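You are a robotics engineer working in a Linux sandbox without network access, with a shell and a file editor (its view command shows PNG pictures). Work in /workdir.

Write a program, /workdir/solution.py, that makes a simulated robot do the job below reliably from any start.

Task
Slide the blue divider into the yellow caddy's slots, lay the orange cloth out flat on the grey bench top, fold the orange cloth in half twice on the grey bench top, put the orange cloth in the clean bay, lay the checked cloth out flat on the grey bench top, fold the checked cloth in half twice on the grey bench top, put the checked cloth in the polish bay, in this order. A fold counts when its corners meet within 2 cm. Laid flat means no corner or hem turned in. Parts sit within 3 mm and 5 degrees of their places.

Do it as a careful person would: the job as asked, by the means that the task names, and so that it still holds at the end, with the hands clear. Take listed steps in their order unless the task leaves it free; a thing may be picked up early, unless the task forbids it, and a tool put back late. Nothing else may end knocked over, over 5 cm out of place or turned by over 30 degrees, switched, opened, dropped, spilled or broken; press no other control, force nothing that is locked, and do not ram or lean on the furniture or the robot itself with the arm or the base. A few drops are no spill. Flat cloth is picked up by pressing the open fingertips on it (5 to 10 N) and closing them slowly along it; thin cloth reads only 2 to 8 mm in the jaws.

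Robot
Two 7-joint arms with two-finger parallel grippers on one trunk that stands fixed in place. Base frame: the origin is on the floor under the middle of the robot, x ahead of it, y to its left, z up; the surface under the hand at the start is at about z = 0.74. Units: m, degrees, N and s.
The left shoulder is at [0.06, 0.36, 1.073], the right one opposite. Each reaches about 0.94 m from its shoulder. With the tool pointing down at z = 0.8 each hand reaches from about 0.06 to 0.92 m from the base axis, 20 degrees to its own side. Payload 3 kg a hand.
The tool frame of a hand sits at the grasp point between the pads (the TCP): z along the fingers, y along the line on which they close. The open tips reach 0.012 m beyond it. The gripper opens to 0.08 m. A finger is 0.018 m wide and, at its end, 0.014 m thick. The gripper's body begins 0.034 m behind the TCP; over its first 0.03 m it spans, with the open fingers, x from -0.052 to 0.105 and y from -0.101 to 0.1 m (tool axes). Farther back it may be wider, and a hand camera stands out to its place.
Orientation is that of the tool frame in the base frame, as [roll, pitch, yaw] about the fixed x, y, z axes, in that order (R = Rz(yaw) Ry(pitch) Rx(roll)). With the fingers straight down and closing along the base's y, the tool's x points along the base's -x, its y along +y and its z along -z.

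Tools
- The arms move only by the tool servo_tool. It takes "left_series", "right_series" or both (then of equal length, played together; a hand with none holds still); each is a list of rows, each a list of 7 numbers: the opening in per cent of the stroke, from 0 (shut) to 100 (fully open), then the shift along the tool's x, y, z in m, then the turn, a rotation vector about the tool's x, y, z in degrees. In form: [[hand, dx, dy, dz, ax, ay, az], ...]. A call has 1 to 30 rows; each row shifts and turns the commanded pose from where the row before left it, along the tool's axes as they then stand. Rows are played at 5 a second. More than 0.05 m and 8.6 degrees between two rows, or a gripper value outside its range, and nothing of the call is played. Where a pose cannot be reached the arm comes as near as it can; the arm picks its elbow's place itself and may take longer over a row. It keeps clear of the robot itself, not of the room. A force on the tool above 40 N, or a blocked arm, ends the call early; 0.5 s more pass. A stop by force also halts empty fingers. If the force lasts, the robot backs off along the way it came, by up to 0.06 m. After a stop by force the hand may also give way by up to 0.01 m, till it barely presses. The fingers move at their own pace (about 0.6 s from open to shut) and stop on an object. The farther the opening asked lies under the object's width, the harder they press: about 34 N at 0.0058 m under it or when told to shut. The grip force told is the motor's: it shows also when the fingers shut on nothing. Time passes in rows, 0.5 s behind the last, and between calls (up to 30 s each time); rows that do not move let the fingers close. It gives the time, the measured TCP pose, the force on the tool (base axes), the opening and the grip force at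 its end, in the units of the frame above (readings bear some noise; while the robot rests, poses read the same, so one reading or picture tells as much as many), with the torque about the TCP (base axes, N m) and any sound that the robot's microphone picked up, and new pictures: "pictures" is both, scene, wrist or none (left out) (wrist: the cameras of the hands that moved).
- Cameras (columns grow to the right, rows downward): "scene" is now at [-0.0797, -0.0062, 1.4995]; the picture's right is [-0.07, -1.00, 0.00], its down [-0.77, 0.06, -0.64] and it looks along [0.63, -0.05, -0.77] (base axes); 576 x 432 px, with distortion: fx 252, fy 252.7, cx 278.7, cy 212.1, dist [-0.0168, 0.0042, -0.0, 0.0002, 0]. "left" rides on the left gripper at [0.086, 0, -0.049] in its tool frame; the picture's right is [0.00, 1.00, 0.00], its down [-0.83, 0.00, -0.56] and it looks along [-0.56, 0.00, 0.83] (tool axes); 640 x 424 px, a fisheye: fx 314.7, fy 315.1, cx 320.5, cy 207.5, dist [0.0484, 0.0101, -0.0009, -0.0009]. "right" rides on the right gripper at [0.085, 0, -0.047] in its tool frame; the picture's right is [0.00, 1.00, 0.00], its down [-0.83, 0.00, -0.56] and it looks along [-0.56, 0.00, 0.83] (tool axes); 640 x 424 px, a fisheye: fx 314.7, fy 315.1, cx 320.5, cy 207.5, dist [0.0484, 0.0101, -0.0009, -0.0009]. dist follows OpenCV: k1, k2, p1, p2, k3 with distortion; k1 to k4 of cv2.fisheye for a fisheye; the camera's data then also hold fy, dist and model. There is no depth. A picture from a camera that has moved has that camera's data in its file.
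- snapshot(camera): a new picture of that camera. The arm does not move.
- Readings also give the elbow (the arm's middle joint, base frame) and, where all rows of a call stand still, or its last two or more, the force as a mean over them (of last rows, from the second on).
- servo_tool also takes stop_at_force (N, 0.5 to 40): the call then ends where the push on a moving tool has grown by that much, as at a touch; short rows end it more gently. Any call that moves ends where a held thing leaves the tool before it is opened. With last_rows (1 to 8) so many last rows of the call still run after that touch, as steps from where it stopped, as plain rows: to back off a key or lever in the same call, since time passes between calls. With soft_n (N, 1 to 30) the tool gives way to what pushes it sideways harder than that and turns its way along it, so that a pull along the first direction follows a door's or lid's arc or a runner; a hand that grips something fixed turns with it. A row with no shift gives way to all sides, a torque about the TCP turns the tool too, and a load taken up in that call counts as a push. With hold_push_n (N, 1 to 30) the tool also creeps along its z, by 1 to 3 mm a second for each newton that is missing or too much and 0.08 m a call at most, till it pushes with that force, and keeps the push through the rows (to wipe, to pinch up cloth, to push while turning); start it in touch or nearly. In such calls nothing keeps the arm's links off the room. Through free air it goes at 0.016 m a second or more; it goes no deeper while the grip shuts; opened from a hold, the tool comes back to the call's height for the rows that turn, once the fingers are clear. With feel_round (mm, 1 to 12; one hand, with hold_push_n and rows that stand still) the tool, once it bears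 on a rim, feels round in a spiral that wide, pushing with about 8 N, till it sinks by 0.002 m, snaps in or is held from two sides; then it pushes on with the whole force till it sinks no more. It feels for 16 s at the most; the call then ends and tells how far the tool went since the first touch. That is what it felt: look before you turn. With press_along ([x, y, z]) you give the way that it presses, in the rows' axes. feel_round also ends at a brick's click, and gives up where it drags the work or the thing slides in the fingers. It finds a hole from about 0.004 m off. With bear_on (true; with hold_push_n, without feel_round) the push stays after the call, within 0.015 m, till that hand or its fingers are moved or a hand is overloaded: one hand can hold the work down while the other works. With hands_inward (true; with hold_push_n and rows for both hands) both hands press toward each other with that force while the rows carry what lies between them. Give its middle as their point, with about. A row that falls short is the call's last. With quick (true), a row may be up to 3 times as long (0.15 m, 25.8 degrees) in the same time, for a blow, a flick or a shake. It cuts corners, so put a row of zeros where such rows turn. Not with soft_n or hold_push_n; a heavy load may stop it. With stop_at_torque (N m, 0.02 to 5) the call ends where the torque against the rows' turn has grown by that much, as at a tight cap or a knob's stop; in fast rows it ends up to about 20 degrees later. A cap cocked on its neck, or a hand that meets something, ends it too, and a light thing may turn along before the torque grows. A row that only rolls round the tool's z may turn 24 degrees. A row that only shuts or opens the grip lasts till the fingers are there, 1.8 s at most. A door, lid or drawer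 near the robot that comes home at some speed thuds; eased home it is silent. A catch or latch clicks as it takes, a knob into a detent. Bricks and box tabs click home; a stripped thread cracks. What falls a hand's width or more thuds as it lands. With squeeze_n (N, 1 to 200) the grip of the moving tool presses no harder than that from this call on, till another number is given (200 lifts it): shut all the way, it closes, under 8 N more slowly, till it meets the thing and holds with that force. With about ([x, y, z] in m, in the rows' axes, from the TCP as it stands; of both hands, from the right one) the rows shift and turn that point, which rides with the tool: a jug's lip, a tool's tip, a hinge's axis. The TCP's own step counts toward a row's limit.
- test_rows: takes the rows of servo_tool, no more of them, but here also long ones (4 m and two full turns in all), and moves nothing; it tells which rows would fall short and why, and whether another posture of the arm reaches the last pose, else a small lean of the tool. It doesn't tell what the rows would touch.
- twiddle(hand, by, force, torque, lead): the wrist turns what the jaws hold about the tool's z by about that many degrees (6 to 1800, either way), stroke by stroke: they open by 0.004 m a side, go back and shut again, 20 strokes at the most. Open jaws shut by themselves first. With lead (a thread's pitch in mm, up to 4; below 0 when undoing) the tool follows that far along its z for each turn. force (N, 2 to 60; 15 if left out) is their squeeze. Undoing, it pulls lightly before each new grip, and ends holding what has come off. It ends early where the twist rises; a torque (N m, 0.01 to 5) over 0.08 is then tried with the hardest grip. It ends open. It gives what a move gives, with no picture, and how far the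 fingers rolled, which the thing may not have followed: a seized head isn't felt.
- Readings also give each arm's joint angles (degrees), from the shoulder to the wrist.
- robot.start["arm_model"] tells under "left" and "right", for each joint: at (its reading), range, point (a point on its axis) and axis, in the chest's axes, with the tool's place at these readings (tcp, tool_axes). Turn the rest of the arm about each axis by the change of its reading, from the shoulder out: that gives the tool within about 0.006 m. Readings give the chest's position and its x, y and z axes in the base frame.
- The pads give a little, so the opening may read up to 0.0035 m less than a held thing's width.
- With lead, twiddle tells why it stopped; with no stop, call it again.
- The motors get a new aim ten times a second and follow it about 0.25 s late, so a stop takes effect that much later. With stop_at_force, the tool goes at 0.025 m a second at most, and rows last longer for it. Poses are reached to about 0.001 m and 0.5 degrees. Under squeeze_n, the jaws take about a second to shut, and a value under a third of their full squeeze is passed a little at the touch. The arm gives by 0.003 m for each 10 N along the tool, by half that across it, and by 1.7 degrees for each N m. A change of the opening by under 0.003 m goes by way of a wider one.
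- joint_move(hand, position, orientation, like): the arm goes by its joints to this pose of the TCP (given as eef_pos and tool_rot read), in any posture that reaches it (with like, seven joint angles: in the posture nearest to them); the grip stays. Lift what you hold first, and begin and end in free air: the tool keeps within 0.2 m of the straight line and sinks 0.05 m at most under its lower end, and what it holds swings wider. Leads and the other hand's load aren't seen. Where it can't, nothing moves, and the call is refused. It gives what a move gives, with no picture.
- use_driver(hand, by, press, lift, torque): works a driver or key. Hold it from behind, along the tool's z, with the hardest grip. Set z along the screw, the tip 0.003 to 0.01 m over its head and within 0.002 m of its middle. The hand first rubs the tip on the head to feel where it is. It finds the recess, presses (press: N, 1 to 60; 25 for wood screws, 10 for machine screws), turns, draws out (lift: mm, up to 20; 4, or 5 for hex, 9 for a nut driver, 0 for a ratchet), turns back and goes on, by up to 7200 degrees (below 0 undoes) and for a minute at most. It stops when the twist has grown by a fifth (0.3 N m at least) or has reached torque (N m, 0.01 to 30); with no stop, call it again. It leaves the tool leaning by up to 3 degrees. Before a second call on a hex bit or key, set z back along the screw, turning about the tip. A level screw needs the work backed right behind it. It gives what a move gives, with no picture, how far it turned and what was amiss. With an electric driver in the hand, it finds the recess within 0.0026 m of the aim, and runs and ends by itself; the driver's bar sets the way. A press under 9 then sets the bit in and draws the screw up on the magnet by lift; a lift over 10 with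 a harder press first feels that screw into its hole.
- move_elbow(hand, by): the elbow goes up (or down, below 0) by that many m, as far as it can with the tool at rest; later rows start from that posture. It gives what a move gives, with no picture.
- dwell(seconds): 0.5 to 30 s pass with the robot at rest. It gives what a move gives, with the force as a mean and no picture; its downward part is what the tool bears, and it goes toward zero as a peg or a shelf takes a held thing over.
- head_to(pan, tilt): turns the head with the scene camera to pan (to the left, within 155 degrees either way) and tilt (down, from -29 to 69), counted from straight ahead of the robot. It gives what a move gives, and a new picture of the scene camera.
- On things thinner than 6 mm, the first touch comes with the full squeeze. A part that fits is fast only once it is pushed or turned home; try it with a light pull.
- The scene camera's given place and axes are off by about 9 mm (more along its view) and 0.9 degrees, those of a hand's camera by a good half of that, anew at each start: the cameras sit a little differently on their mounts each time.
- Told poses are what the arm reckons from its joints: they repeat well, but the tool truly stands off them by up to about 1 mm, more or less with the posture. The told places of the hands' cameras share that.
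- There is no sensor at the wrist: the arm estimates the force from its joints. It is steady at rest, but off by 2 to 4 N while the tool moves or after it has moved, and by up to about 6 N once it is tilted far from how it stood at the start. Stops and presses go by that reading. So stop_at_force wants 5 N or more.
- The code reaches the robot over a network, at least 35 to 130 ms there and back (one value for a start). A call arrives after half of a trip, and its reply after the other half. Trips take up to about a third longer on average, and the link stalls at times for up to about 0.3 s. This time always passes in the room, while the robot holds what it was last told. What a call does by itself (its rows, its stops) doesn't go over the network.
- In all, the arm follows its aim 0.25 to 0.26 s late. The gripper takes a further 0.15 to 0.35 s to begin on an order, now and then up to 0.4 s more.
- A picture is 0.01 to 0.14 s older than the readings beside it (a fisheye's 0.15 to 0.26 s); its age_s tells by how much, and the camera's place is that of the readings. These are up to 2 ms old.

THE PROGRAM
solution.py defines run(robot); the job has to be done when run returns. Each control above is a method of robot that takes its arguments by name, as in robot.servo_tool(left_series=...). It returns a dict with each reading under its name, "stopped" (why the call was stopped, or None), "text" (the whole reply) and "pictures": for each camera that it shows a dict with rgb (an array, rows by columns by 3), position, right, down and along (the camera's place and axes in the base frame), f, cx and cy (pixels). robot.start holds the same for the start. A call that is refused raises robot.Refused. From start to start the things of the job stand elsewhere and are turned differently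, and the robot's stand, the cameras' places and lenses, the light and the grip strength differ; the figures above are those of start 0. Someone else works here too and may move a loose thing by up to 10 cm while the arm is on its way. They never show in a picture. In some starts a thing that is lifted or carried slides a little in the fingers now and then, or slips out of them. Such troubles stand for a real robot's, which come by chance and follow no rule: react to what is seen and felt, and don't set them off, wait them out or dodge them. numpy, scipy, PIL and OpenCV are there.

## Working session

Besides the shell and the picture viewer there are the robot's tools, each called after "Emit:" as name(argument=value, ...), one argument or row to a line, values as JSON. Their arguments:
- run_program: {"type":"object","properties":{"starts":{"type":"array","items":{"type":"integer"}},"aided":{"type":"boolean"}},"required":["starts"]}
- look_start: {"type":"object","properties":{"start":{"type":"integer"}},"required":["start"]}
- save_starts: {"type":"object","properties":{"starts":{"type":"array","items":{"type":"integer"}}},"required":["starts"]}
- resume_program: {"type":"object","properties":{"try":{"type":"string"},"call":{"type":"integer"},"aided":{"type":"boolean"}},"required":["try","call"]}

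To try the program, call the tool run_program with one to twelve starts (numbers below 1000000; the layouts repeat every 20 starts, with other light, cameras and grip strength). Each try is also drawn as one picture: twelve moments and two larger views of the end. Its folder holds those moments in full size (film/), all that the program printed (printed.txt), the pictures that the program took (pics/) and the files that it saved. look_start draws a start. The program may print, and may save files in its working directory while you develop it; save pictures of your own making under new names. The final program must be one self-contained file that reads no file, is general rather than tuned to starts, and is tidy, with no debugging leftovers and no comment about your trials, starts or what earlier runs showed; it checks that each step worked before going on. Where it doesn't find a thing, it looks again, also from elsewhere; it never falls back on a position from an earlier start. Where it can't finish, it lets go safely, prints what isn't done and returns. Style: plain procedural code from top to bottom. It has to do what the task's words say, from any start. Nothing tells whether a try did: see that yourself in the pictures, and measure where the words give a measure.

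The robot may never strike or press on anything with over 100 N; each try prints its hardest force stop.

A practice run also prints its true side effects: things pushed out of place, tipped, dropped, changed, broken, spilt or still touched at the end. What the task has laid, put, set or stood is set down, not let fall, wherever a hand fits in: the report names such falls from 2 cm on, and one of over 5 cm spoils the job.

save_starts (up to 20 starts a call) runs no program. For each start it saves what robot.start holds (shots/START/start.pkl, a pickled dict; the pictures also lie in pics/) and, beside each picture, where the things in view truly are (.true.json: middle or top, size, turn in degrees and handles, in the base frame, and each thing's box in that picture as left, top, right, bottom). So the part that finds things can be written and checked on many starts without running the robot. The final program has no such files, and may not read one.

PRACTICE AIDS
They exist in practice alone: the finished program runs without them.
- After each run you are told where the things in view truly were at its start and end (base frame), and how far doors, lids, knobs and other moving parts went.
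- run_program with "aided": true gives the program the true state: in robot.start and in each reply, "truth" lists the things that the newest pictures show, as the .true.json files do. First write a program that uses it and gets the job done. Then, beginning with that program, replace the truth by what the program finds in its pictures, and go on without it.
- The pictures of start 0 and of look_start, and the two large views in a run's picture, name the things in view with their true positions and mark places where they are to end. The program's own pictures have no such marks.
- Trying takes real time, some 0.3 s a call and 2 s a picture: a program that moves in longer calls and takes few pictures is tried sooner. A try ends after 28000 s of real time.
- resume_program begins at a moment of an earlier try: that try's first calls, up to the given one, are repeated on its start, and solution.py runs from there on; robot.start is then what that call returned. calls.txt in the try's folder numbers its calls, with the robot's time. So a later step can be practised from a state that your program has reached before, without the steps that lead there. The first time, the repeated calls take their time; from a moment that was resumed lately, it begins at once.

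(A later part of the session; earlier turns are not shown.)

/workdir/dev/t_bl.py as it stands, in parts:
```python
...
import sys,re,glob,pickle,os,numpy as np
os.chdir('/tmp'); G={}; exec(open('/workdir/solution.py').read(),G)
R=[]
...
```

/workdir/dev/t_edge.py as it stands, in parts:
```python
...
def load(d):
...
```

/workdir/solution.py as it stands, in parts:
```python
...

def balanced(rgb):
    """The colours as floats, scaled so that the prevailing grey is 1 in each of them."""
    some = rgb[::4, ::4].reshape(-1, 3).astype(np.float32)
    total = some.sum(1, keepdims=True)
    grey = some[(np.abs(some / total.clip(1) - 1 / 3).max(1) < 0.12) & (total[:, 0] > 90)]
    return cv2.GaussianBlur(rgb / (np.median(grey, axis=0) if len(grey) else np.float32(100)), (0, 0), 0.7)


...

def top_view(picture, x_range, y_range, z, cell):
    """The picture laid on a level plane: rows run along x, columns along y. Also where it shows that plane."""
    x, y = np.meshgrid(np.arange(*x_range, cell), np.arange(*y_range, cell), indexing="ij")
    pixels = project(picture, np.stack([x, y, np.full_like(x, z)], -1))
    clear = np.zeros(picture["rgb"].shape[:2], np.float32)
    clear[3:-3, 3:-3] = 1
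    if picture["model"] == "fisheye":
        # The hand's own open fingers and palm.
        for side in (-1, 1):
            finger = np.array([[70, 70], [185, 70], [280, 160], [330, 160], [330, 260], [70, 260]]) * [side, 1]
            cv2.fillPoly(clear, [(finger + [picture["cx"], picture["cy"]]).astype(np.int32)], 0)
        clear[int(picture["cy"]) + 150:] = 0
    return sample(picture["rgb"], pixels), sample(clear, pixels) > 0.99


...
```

View /workdir/view/m.png

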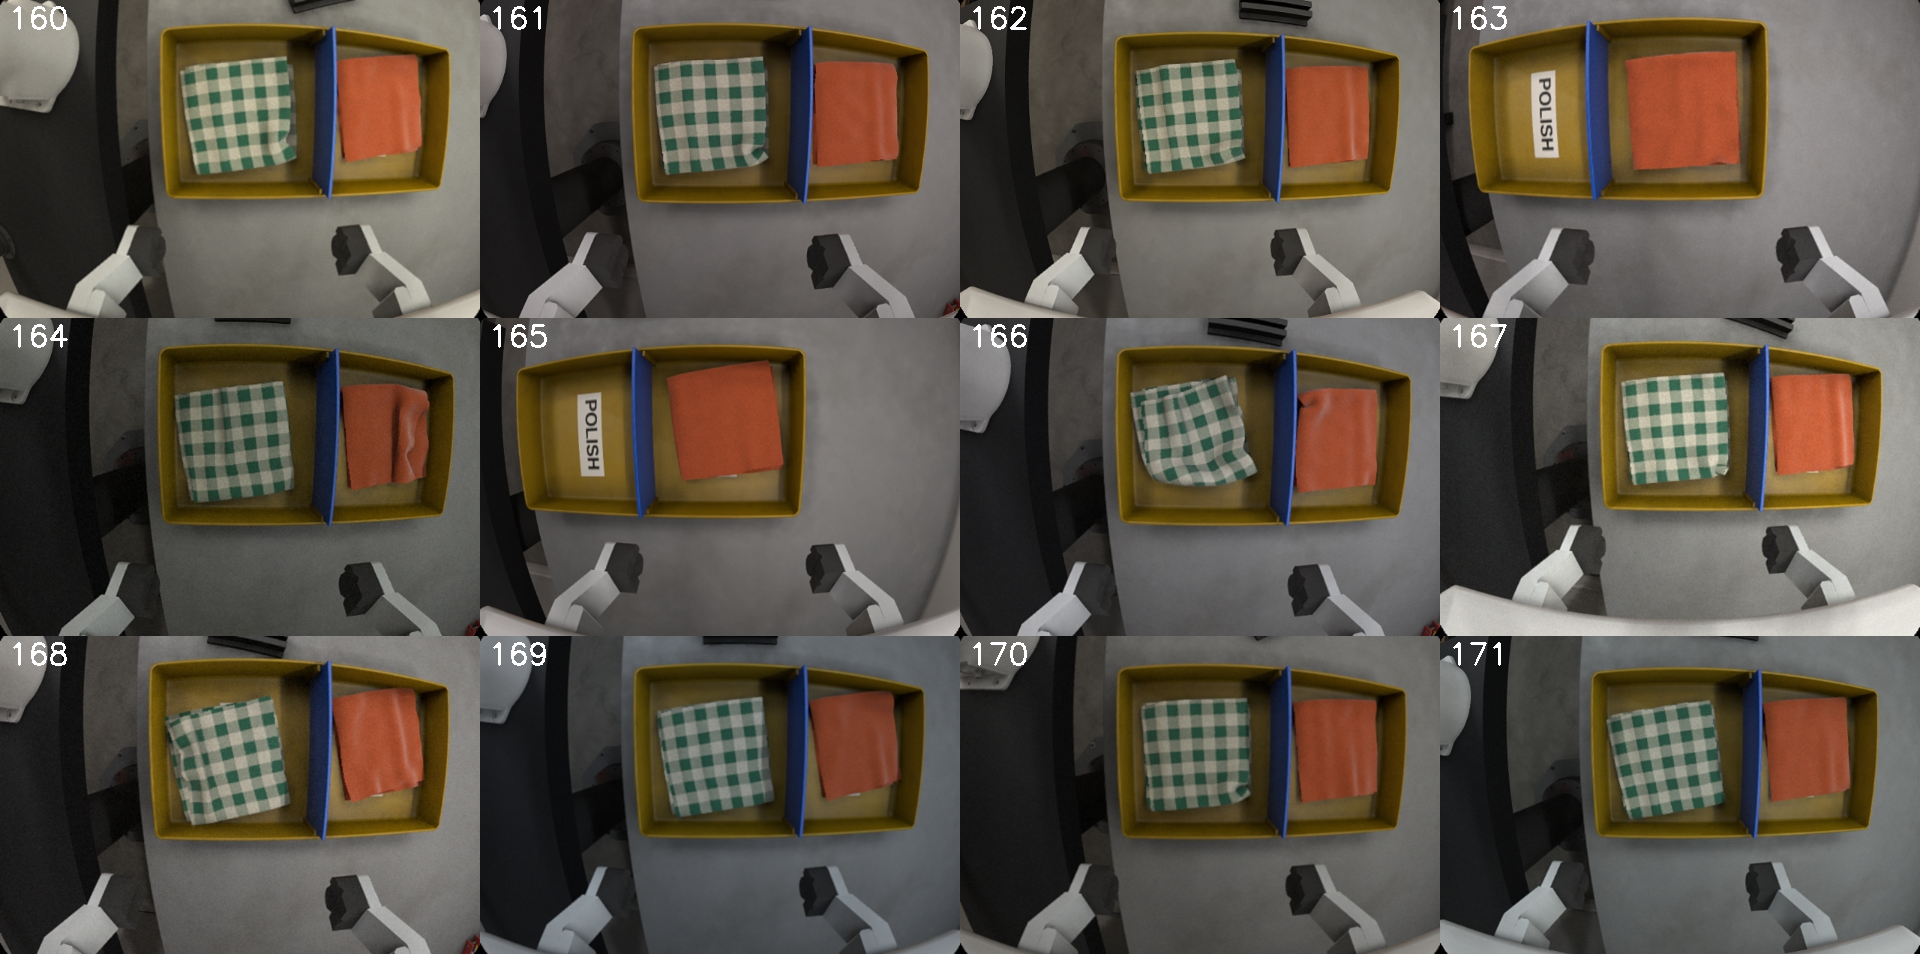

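```bash
cd /workdir && cat > dev/t_pics.py <<'EOF'
# top views from the right hand's pictures of an unlogged run
import sys,glob,json,os,numpy as np,cv2
os.chdir('/tmp'); G={}; exec(open('/workdir/solution.py').read(),G)
G['W']['mount']={'right':np.zeros(6)}
d,front,wall,out=sys.argv[1],float(sys.argv[2]),float(sys.argv[3]),sys.argv[4]
calls={int(l.split()[0]):float(l.split()[1]) for l in open('/workdir/runs/%s/calls.txt'%d) if l.split()[0].isdigit()}
T=[]
for f in sorted(glob.glob('/workdir/runs/%s/pics/*_right.json'%d),key=lambda f:int(f.split('/')[-1].split('_')[0]))[4:]:
    p={k:(np.array(v) if isinstance(v,list) else v) for k,v in json.load(open(f)).items()}
    p['rgb']=cv2.imread(f[:-4]+'png')[:,:,::-1].copy(); p['name']='right'
    v,_=G['top_view'](p,(front-0.03,front+0.53),(wall+0.14,wall+0.70),0.743,0.0029)
    v=np.clip(G['balanced'](v)*130,0,255).astype(np.uint8)[::-1,::-1,::-1].copy()[:193,:193]
    cv2.putText(v,f.split('/')[-1].split('_')[0],(3,14),0,0.5,(255,255,255),1); T.append(v)
while len(T)%9: T.append(T[0]*0)
cv2.imwrite('/workdir/view/'+out,np.vstack([np.hstack(T[i:i+9]) for i in range(0,len(T),9)]))
EOF
python3 dev/t_pics.py 074_start163 0.345 -0.54 a.png; python3 dev/t_pics.py 074_start165 0.295 -0.54 b.png; python3 dev/t_pics.py 074_start164 0.295 -0.59 c.png;  python3 dev/t_pics.py 074_start168 0.295 -0.59 d.png
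```

```text
(no output)
```

View /workdir/view/a.png

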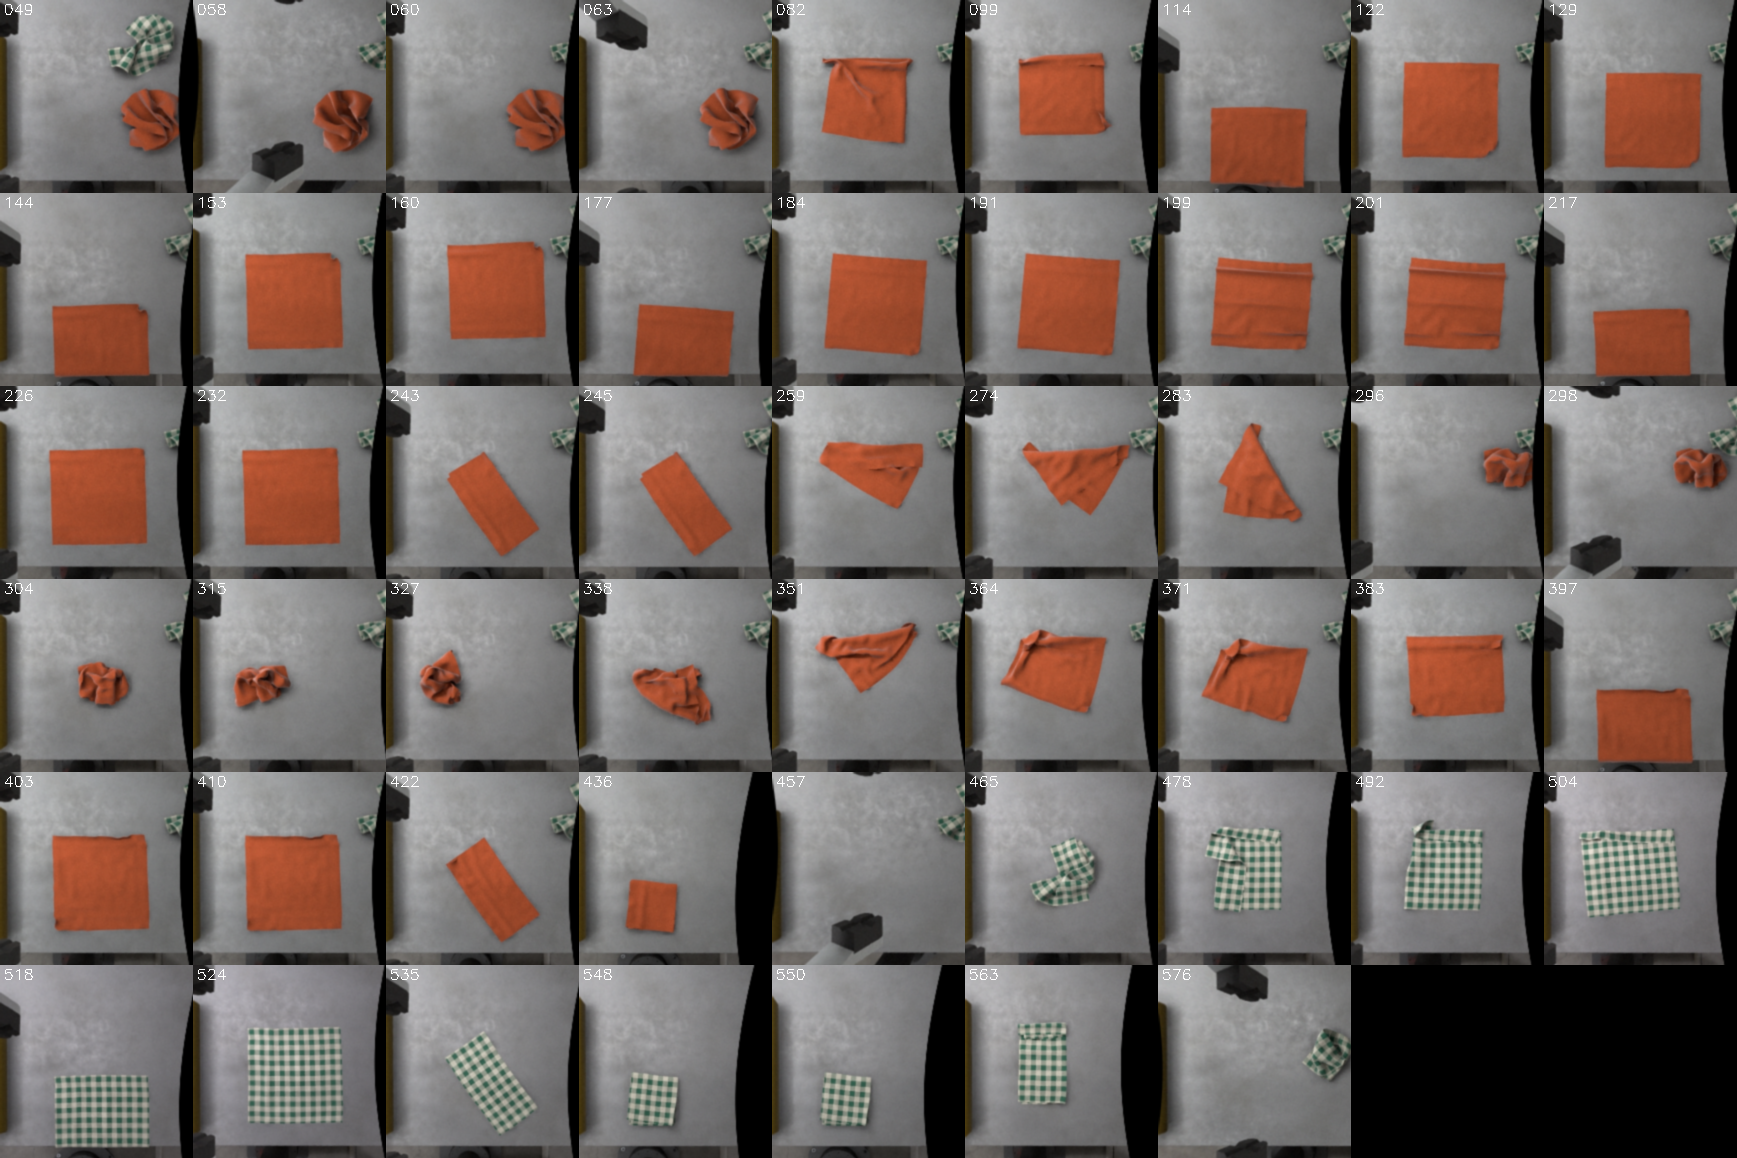

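View /workdir/view/b.png

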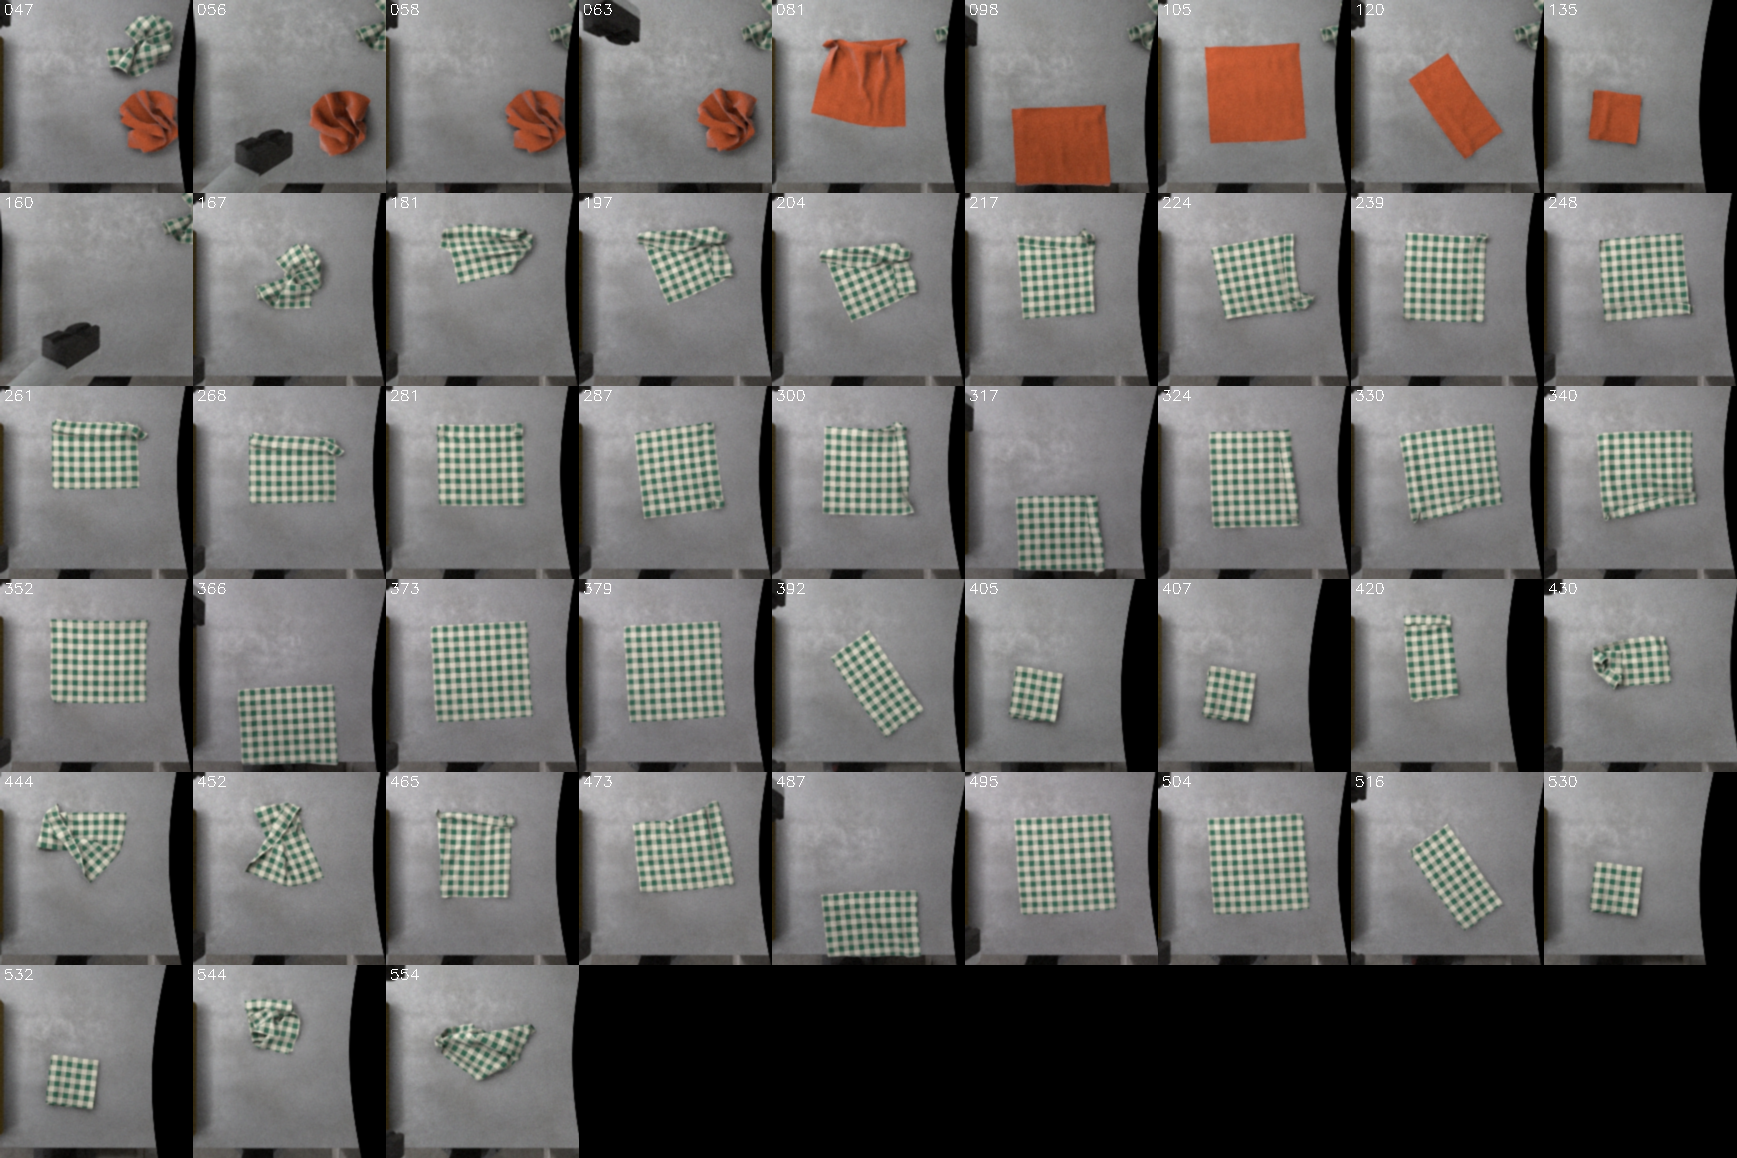

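```bash
cd /workdir && diff solution.py dev/final_074.py && echo "same as run 074" ; grep -n "PATIENCE" solution.py; wc -l solution.py
```

```text
same as run 074
26:PATIENCE = 1250
1154:    while W["now"]["clock"] < PATIENCE and astray < 9:
1422 solution.py
```

```bash
cd /workdir && sed -n 1,40p solution.py && echo ... && sed -n 1140,1215p solution.py && echo ... && sed -n 1375,1422p solution.py
```

```text
import cv2
import numpy as np
from scipy.optimize import least_squares
from scipy.spatial.transform import Rotation

# Measures of the bench, the parts and the hands (m).
BENCH = 0.74
FLOOR = BENCH + 0.004
CADDY = np.array([0.3793, 0.1995, 0.054])
LABEL = np.array([0.0402, 0.12, 0.0])
BAY = 0.095
DIVIDER = np.array([0.189, 0.004, 0.067])
OFF_MIDDLE = 0.022
CLOTH = 0.274
TIP = 0.012
FINGER = 0.018
STROKE = 0.08
PRESS = 0.0022
PINCH = 0.04
LENS = np.array([0.086, 0.0, -0.049])
SHOULDER = {"left": np.array([0.06, 0.36]), "right": np.array([0.06, -0.36])}
MID_HEADING = {"left": -55.0, "right": 55.0}
HANDS = ("left", "right")

# Steps that fail are tried again until the robot's clock shows this many seconds.
PATIENCE = 1250

# What is known of the robot and the room during a run.
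W = {}


# ---------------------------------------------------------------- moving
# A pose is [x, y, z, heading, lean, roll]. With no lean or roll the fingers point
# down, close across the heading, and the hand's camera looks along the heading.

def unit(v):
    return v / np.linalg.norm(v)


def bearing(v):
...
    # Near its shoulder the right arm presses unsteadily, so its hand leans or leaves the first stretch to the left one.
    reach = np.linalg.norm(holds["right"][0] - SHOULDER["right"])
    if reach < 0.385:
        shift[0] = 0.08
        slide({"left": (spot_near(outline, tips[:2].mean(0)), 0.0, 0.0)}, shift, opening=0.07)
    else:
        slide(holds if reach > 0.43 else {**holds, "right": (holds["right"][0], 0.0, -15.0)}, shift)
    W["seen"][name] = W["seen"][name] + shift
    return True


def lay_flat(name):
    """Spreads the cloth until it lies flat where both hands can fold it. Gives its corners."""
    best, stalled, astray, turned, brushed = 0.0, 0, 0, False, False
    while W["now"]["clock"] < PATIENCE and astray < 9:
        outline = look_at(name)
        if outline is None or centre_of(outline)[1] > W["caddy"][1] - 0.13:
            astray += 1
            if astray % 3 == 2:
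                shed("right", "left")
                shed("left", "right")
            else:
                fetch(name)
            continue
        share, tips = area_of(outline) / CLOTH ** 2, own_corners(outline, rectangle_around(outline, np.full(2, CLOTH)))
        if draw_back(name, outline, tips):
            continue
        brushed = not brushed and share > 0.94 and brush(outline)
        if brushed:
            continue
        corners = lies_flat(outline, 0.0005 * min(stalled, 4)) if share > 0.9 else None
        if corners is not None and crease_holds(corners):
            return corners
        stalled = 0 if share > best + 0.03 else stalled + (not turned)
        best = max(best, share)
        tidy = share > 0.72 or (share > 0.45 and area_of(outline) > 0.87 * np.prod(cv2.minAreaRect(outline.astype(np.float32))[1]))
        if tidy and (stalled % 5 < 4 or share > 0.9) and smooth(name, outline, tips, 0.12 * min(stalled, 4)):
            turned = False
            continue
        hems, goal = hems_of(outline, 0.4 * min(stalled, 4)), np.array([0.57, lane() - 0.12])
        score, *ends = next((hem for hem in hems if tip_holds(outline, *hem[1:])), (0.0,))
        if not turned and share < 0.5 and centre_of(outline)[1] < goal[1] - 0.15:
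            turned = shove(name, outline, goal)
        else:
            turned = not turned and share > 0.3 and bool(hems) and hems[0][0] > max(3, score + 0.3) and turn_hem(name, outline, *hems[0][1:])
        if turned:
            continue
        if score > 0.5 and (stalled < 5 or share > 0.72):
            open_out(name, outline, *ends)
        else:
            tips = sorted(tips_of(outline), key=lambda tip: -tip[1] + 0.6 * W["chance"].normal())
            draw_out(name, outline, [outline[i] for i, _ in tips])
            best, stalled = 0.0, 0
    return None
# ---------------------------------------------------------------- folding and putting away
# A fold is made by lifting the cloth along its middle, so that it hangs in two halves, and laying it down again.

def crease_holds(corners, insets=(0.018, 0.018), beyond=0.0):
    """Holds for both hands near the middles of the left and the right side."""
    left, right = (corners[0] + corners[3]) / 2, (corners[1] + corners[2]) / 2
    inward, ahead = unit(right - left), beyond * unit(corners[0] - corners[3])
    return pair_holds(left + insets[0] * inward + ahead, right - insets[1] * inward + ahead)


def smooth_out(hands, opening):
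    """Lays a ridge that lacks a layer or is crumpled flat again, under the opening fingertips."""
    play({hand: [raised(pose(hand), -0.002 - 0.0002 * (i % 2)) for i in range(10)] for hand in hands}, np.linspace(0.01, opening + 0.014, 10), True)
    move({hand: raised(pose(hand), 0.03) for hand in HANDS}, step=0.01)


def lift_flat(holds):
    """Pinches the flat cloth into a ridge and lifts it by that. True if both hands have it."""
    opening = 0.043 + W["chance"].uniform(-0.001, 0.001)
    if not pinch(holds, opening):
        return False
    if not all(0.0015 < width(hand) < 0.0037 for hand in HANDS):
...
    """Opens a badly folded cloth by the hem of its top layer, which a light pinch takes alone."""
    outline = look_at(name)
    if outline is None or centre_of(outline)[1] > W["caddy"][1] - 0.13:
        return
    if area_of(outline) < 0.42 * CLOTH ** 2:
        corners = rectangle_around(outline, np.full(2, CLOTH / 2))
        if not lay_afresh(name, outline, corners[2], corners[3]):
            draw_out(name, outline, own_corners(outline, corners)[3:])
    elif area_of(outline) < 0.62 * CLOTH ** 2:
        tips = own_corners(outline, rectangle_around(outline, np.array([CLOTH, CLOTH / 2]), 35))
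        lay_afresh(name, outline, tips[3], tips[0], 0.055)


def put_away(name, bay):
    """Lays the cloth flat, folds it twice and stows it; after a step that fails it begins afresh."""
    corners = lay_flat(name)
    while corners is not None:
        for fold in (fold_first, fold_second):
            corners = None if corners is None else fold(name, corners)
        if corners is not None and stow(name, bay, corners):
            return True
        unfold(name)
        corners = lay_flat(name)
    return False

# ---------------------------------------------------------------- the job

def work():
    """Does the steps in their order. Gives what is left undone, if anything."""
    if not survey():
        return "everything: the caddy was not found"
    if not fit_divider():
        return "the divider and both cloths"
    clear_away("checked")
    if not put_away("orange", "clean"):
        return "the orange cloth and the checked cloth"
    if not put_away("checked", "polish"):
        return "the checked cloth"
    return None


def run(robot):
    W.update(robot=robot, now=robot.start, sunk={}, seen={}, missed=False, trail=np.zeros(2), opening=dict.fromkeys(HANDS, STROKE),
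             chance=np.random.default_rng(0), mount={camera: np.zeros(6) for camera in ("scene", *HANDS)}, divider=(np.zeros(3), np.eye(3)))
    undone = work()
    if "caddy" in W:
        travel({hand: raised(resting(hand), 0.08) for hand in HANDS})
    print("Not done: " + undone if undone else "Done.")
```

```bash
cd /workdir && sed -i 's/^PATIENCE = 1250/PATIENCE = 3600/' src/10_motion.py && ./build.sh final; python3 dev/lint.py; diff solution.py dev/final_074.py; python3 -c "
import importlib.util
s=importlib.util.spec_from_file_location('s','solution.py');m=importlib.util.module_from_spec(s);s.loader.exec_module(m);print('imports ok', callable(m.run), m.PATIENCE)"; grep -nE "open\(|pickle|truth|imwrite|\.save\(|np\.load" solution.py
```

```text
1422 ../solution.py
unused ['run']
dups []
26c26
< PATIENCE = 3600
---
> PATIENCE = 1250
imports ok True 3600
```

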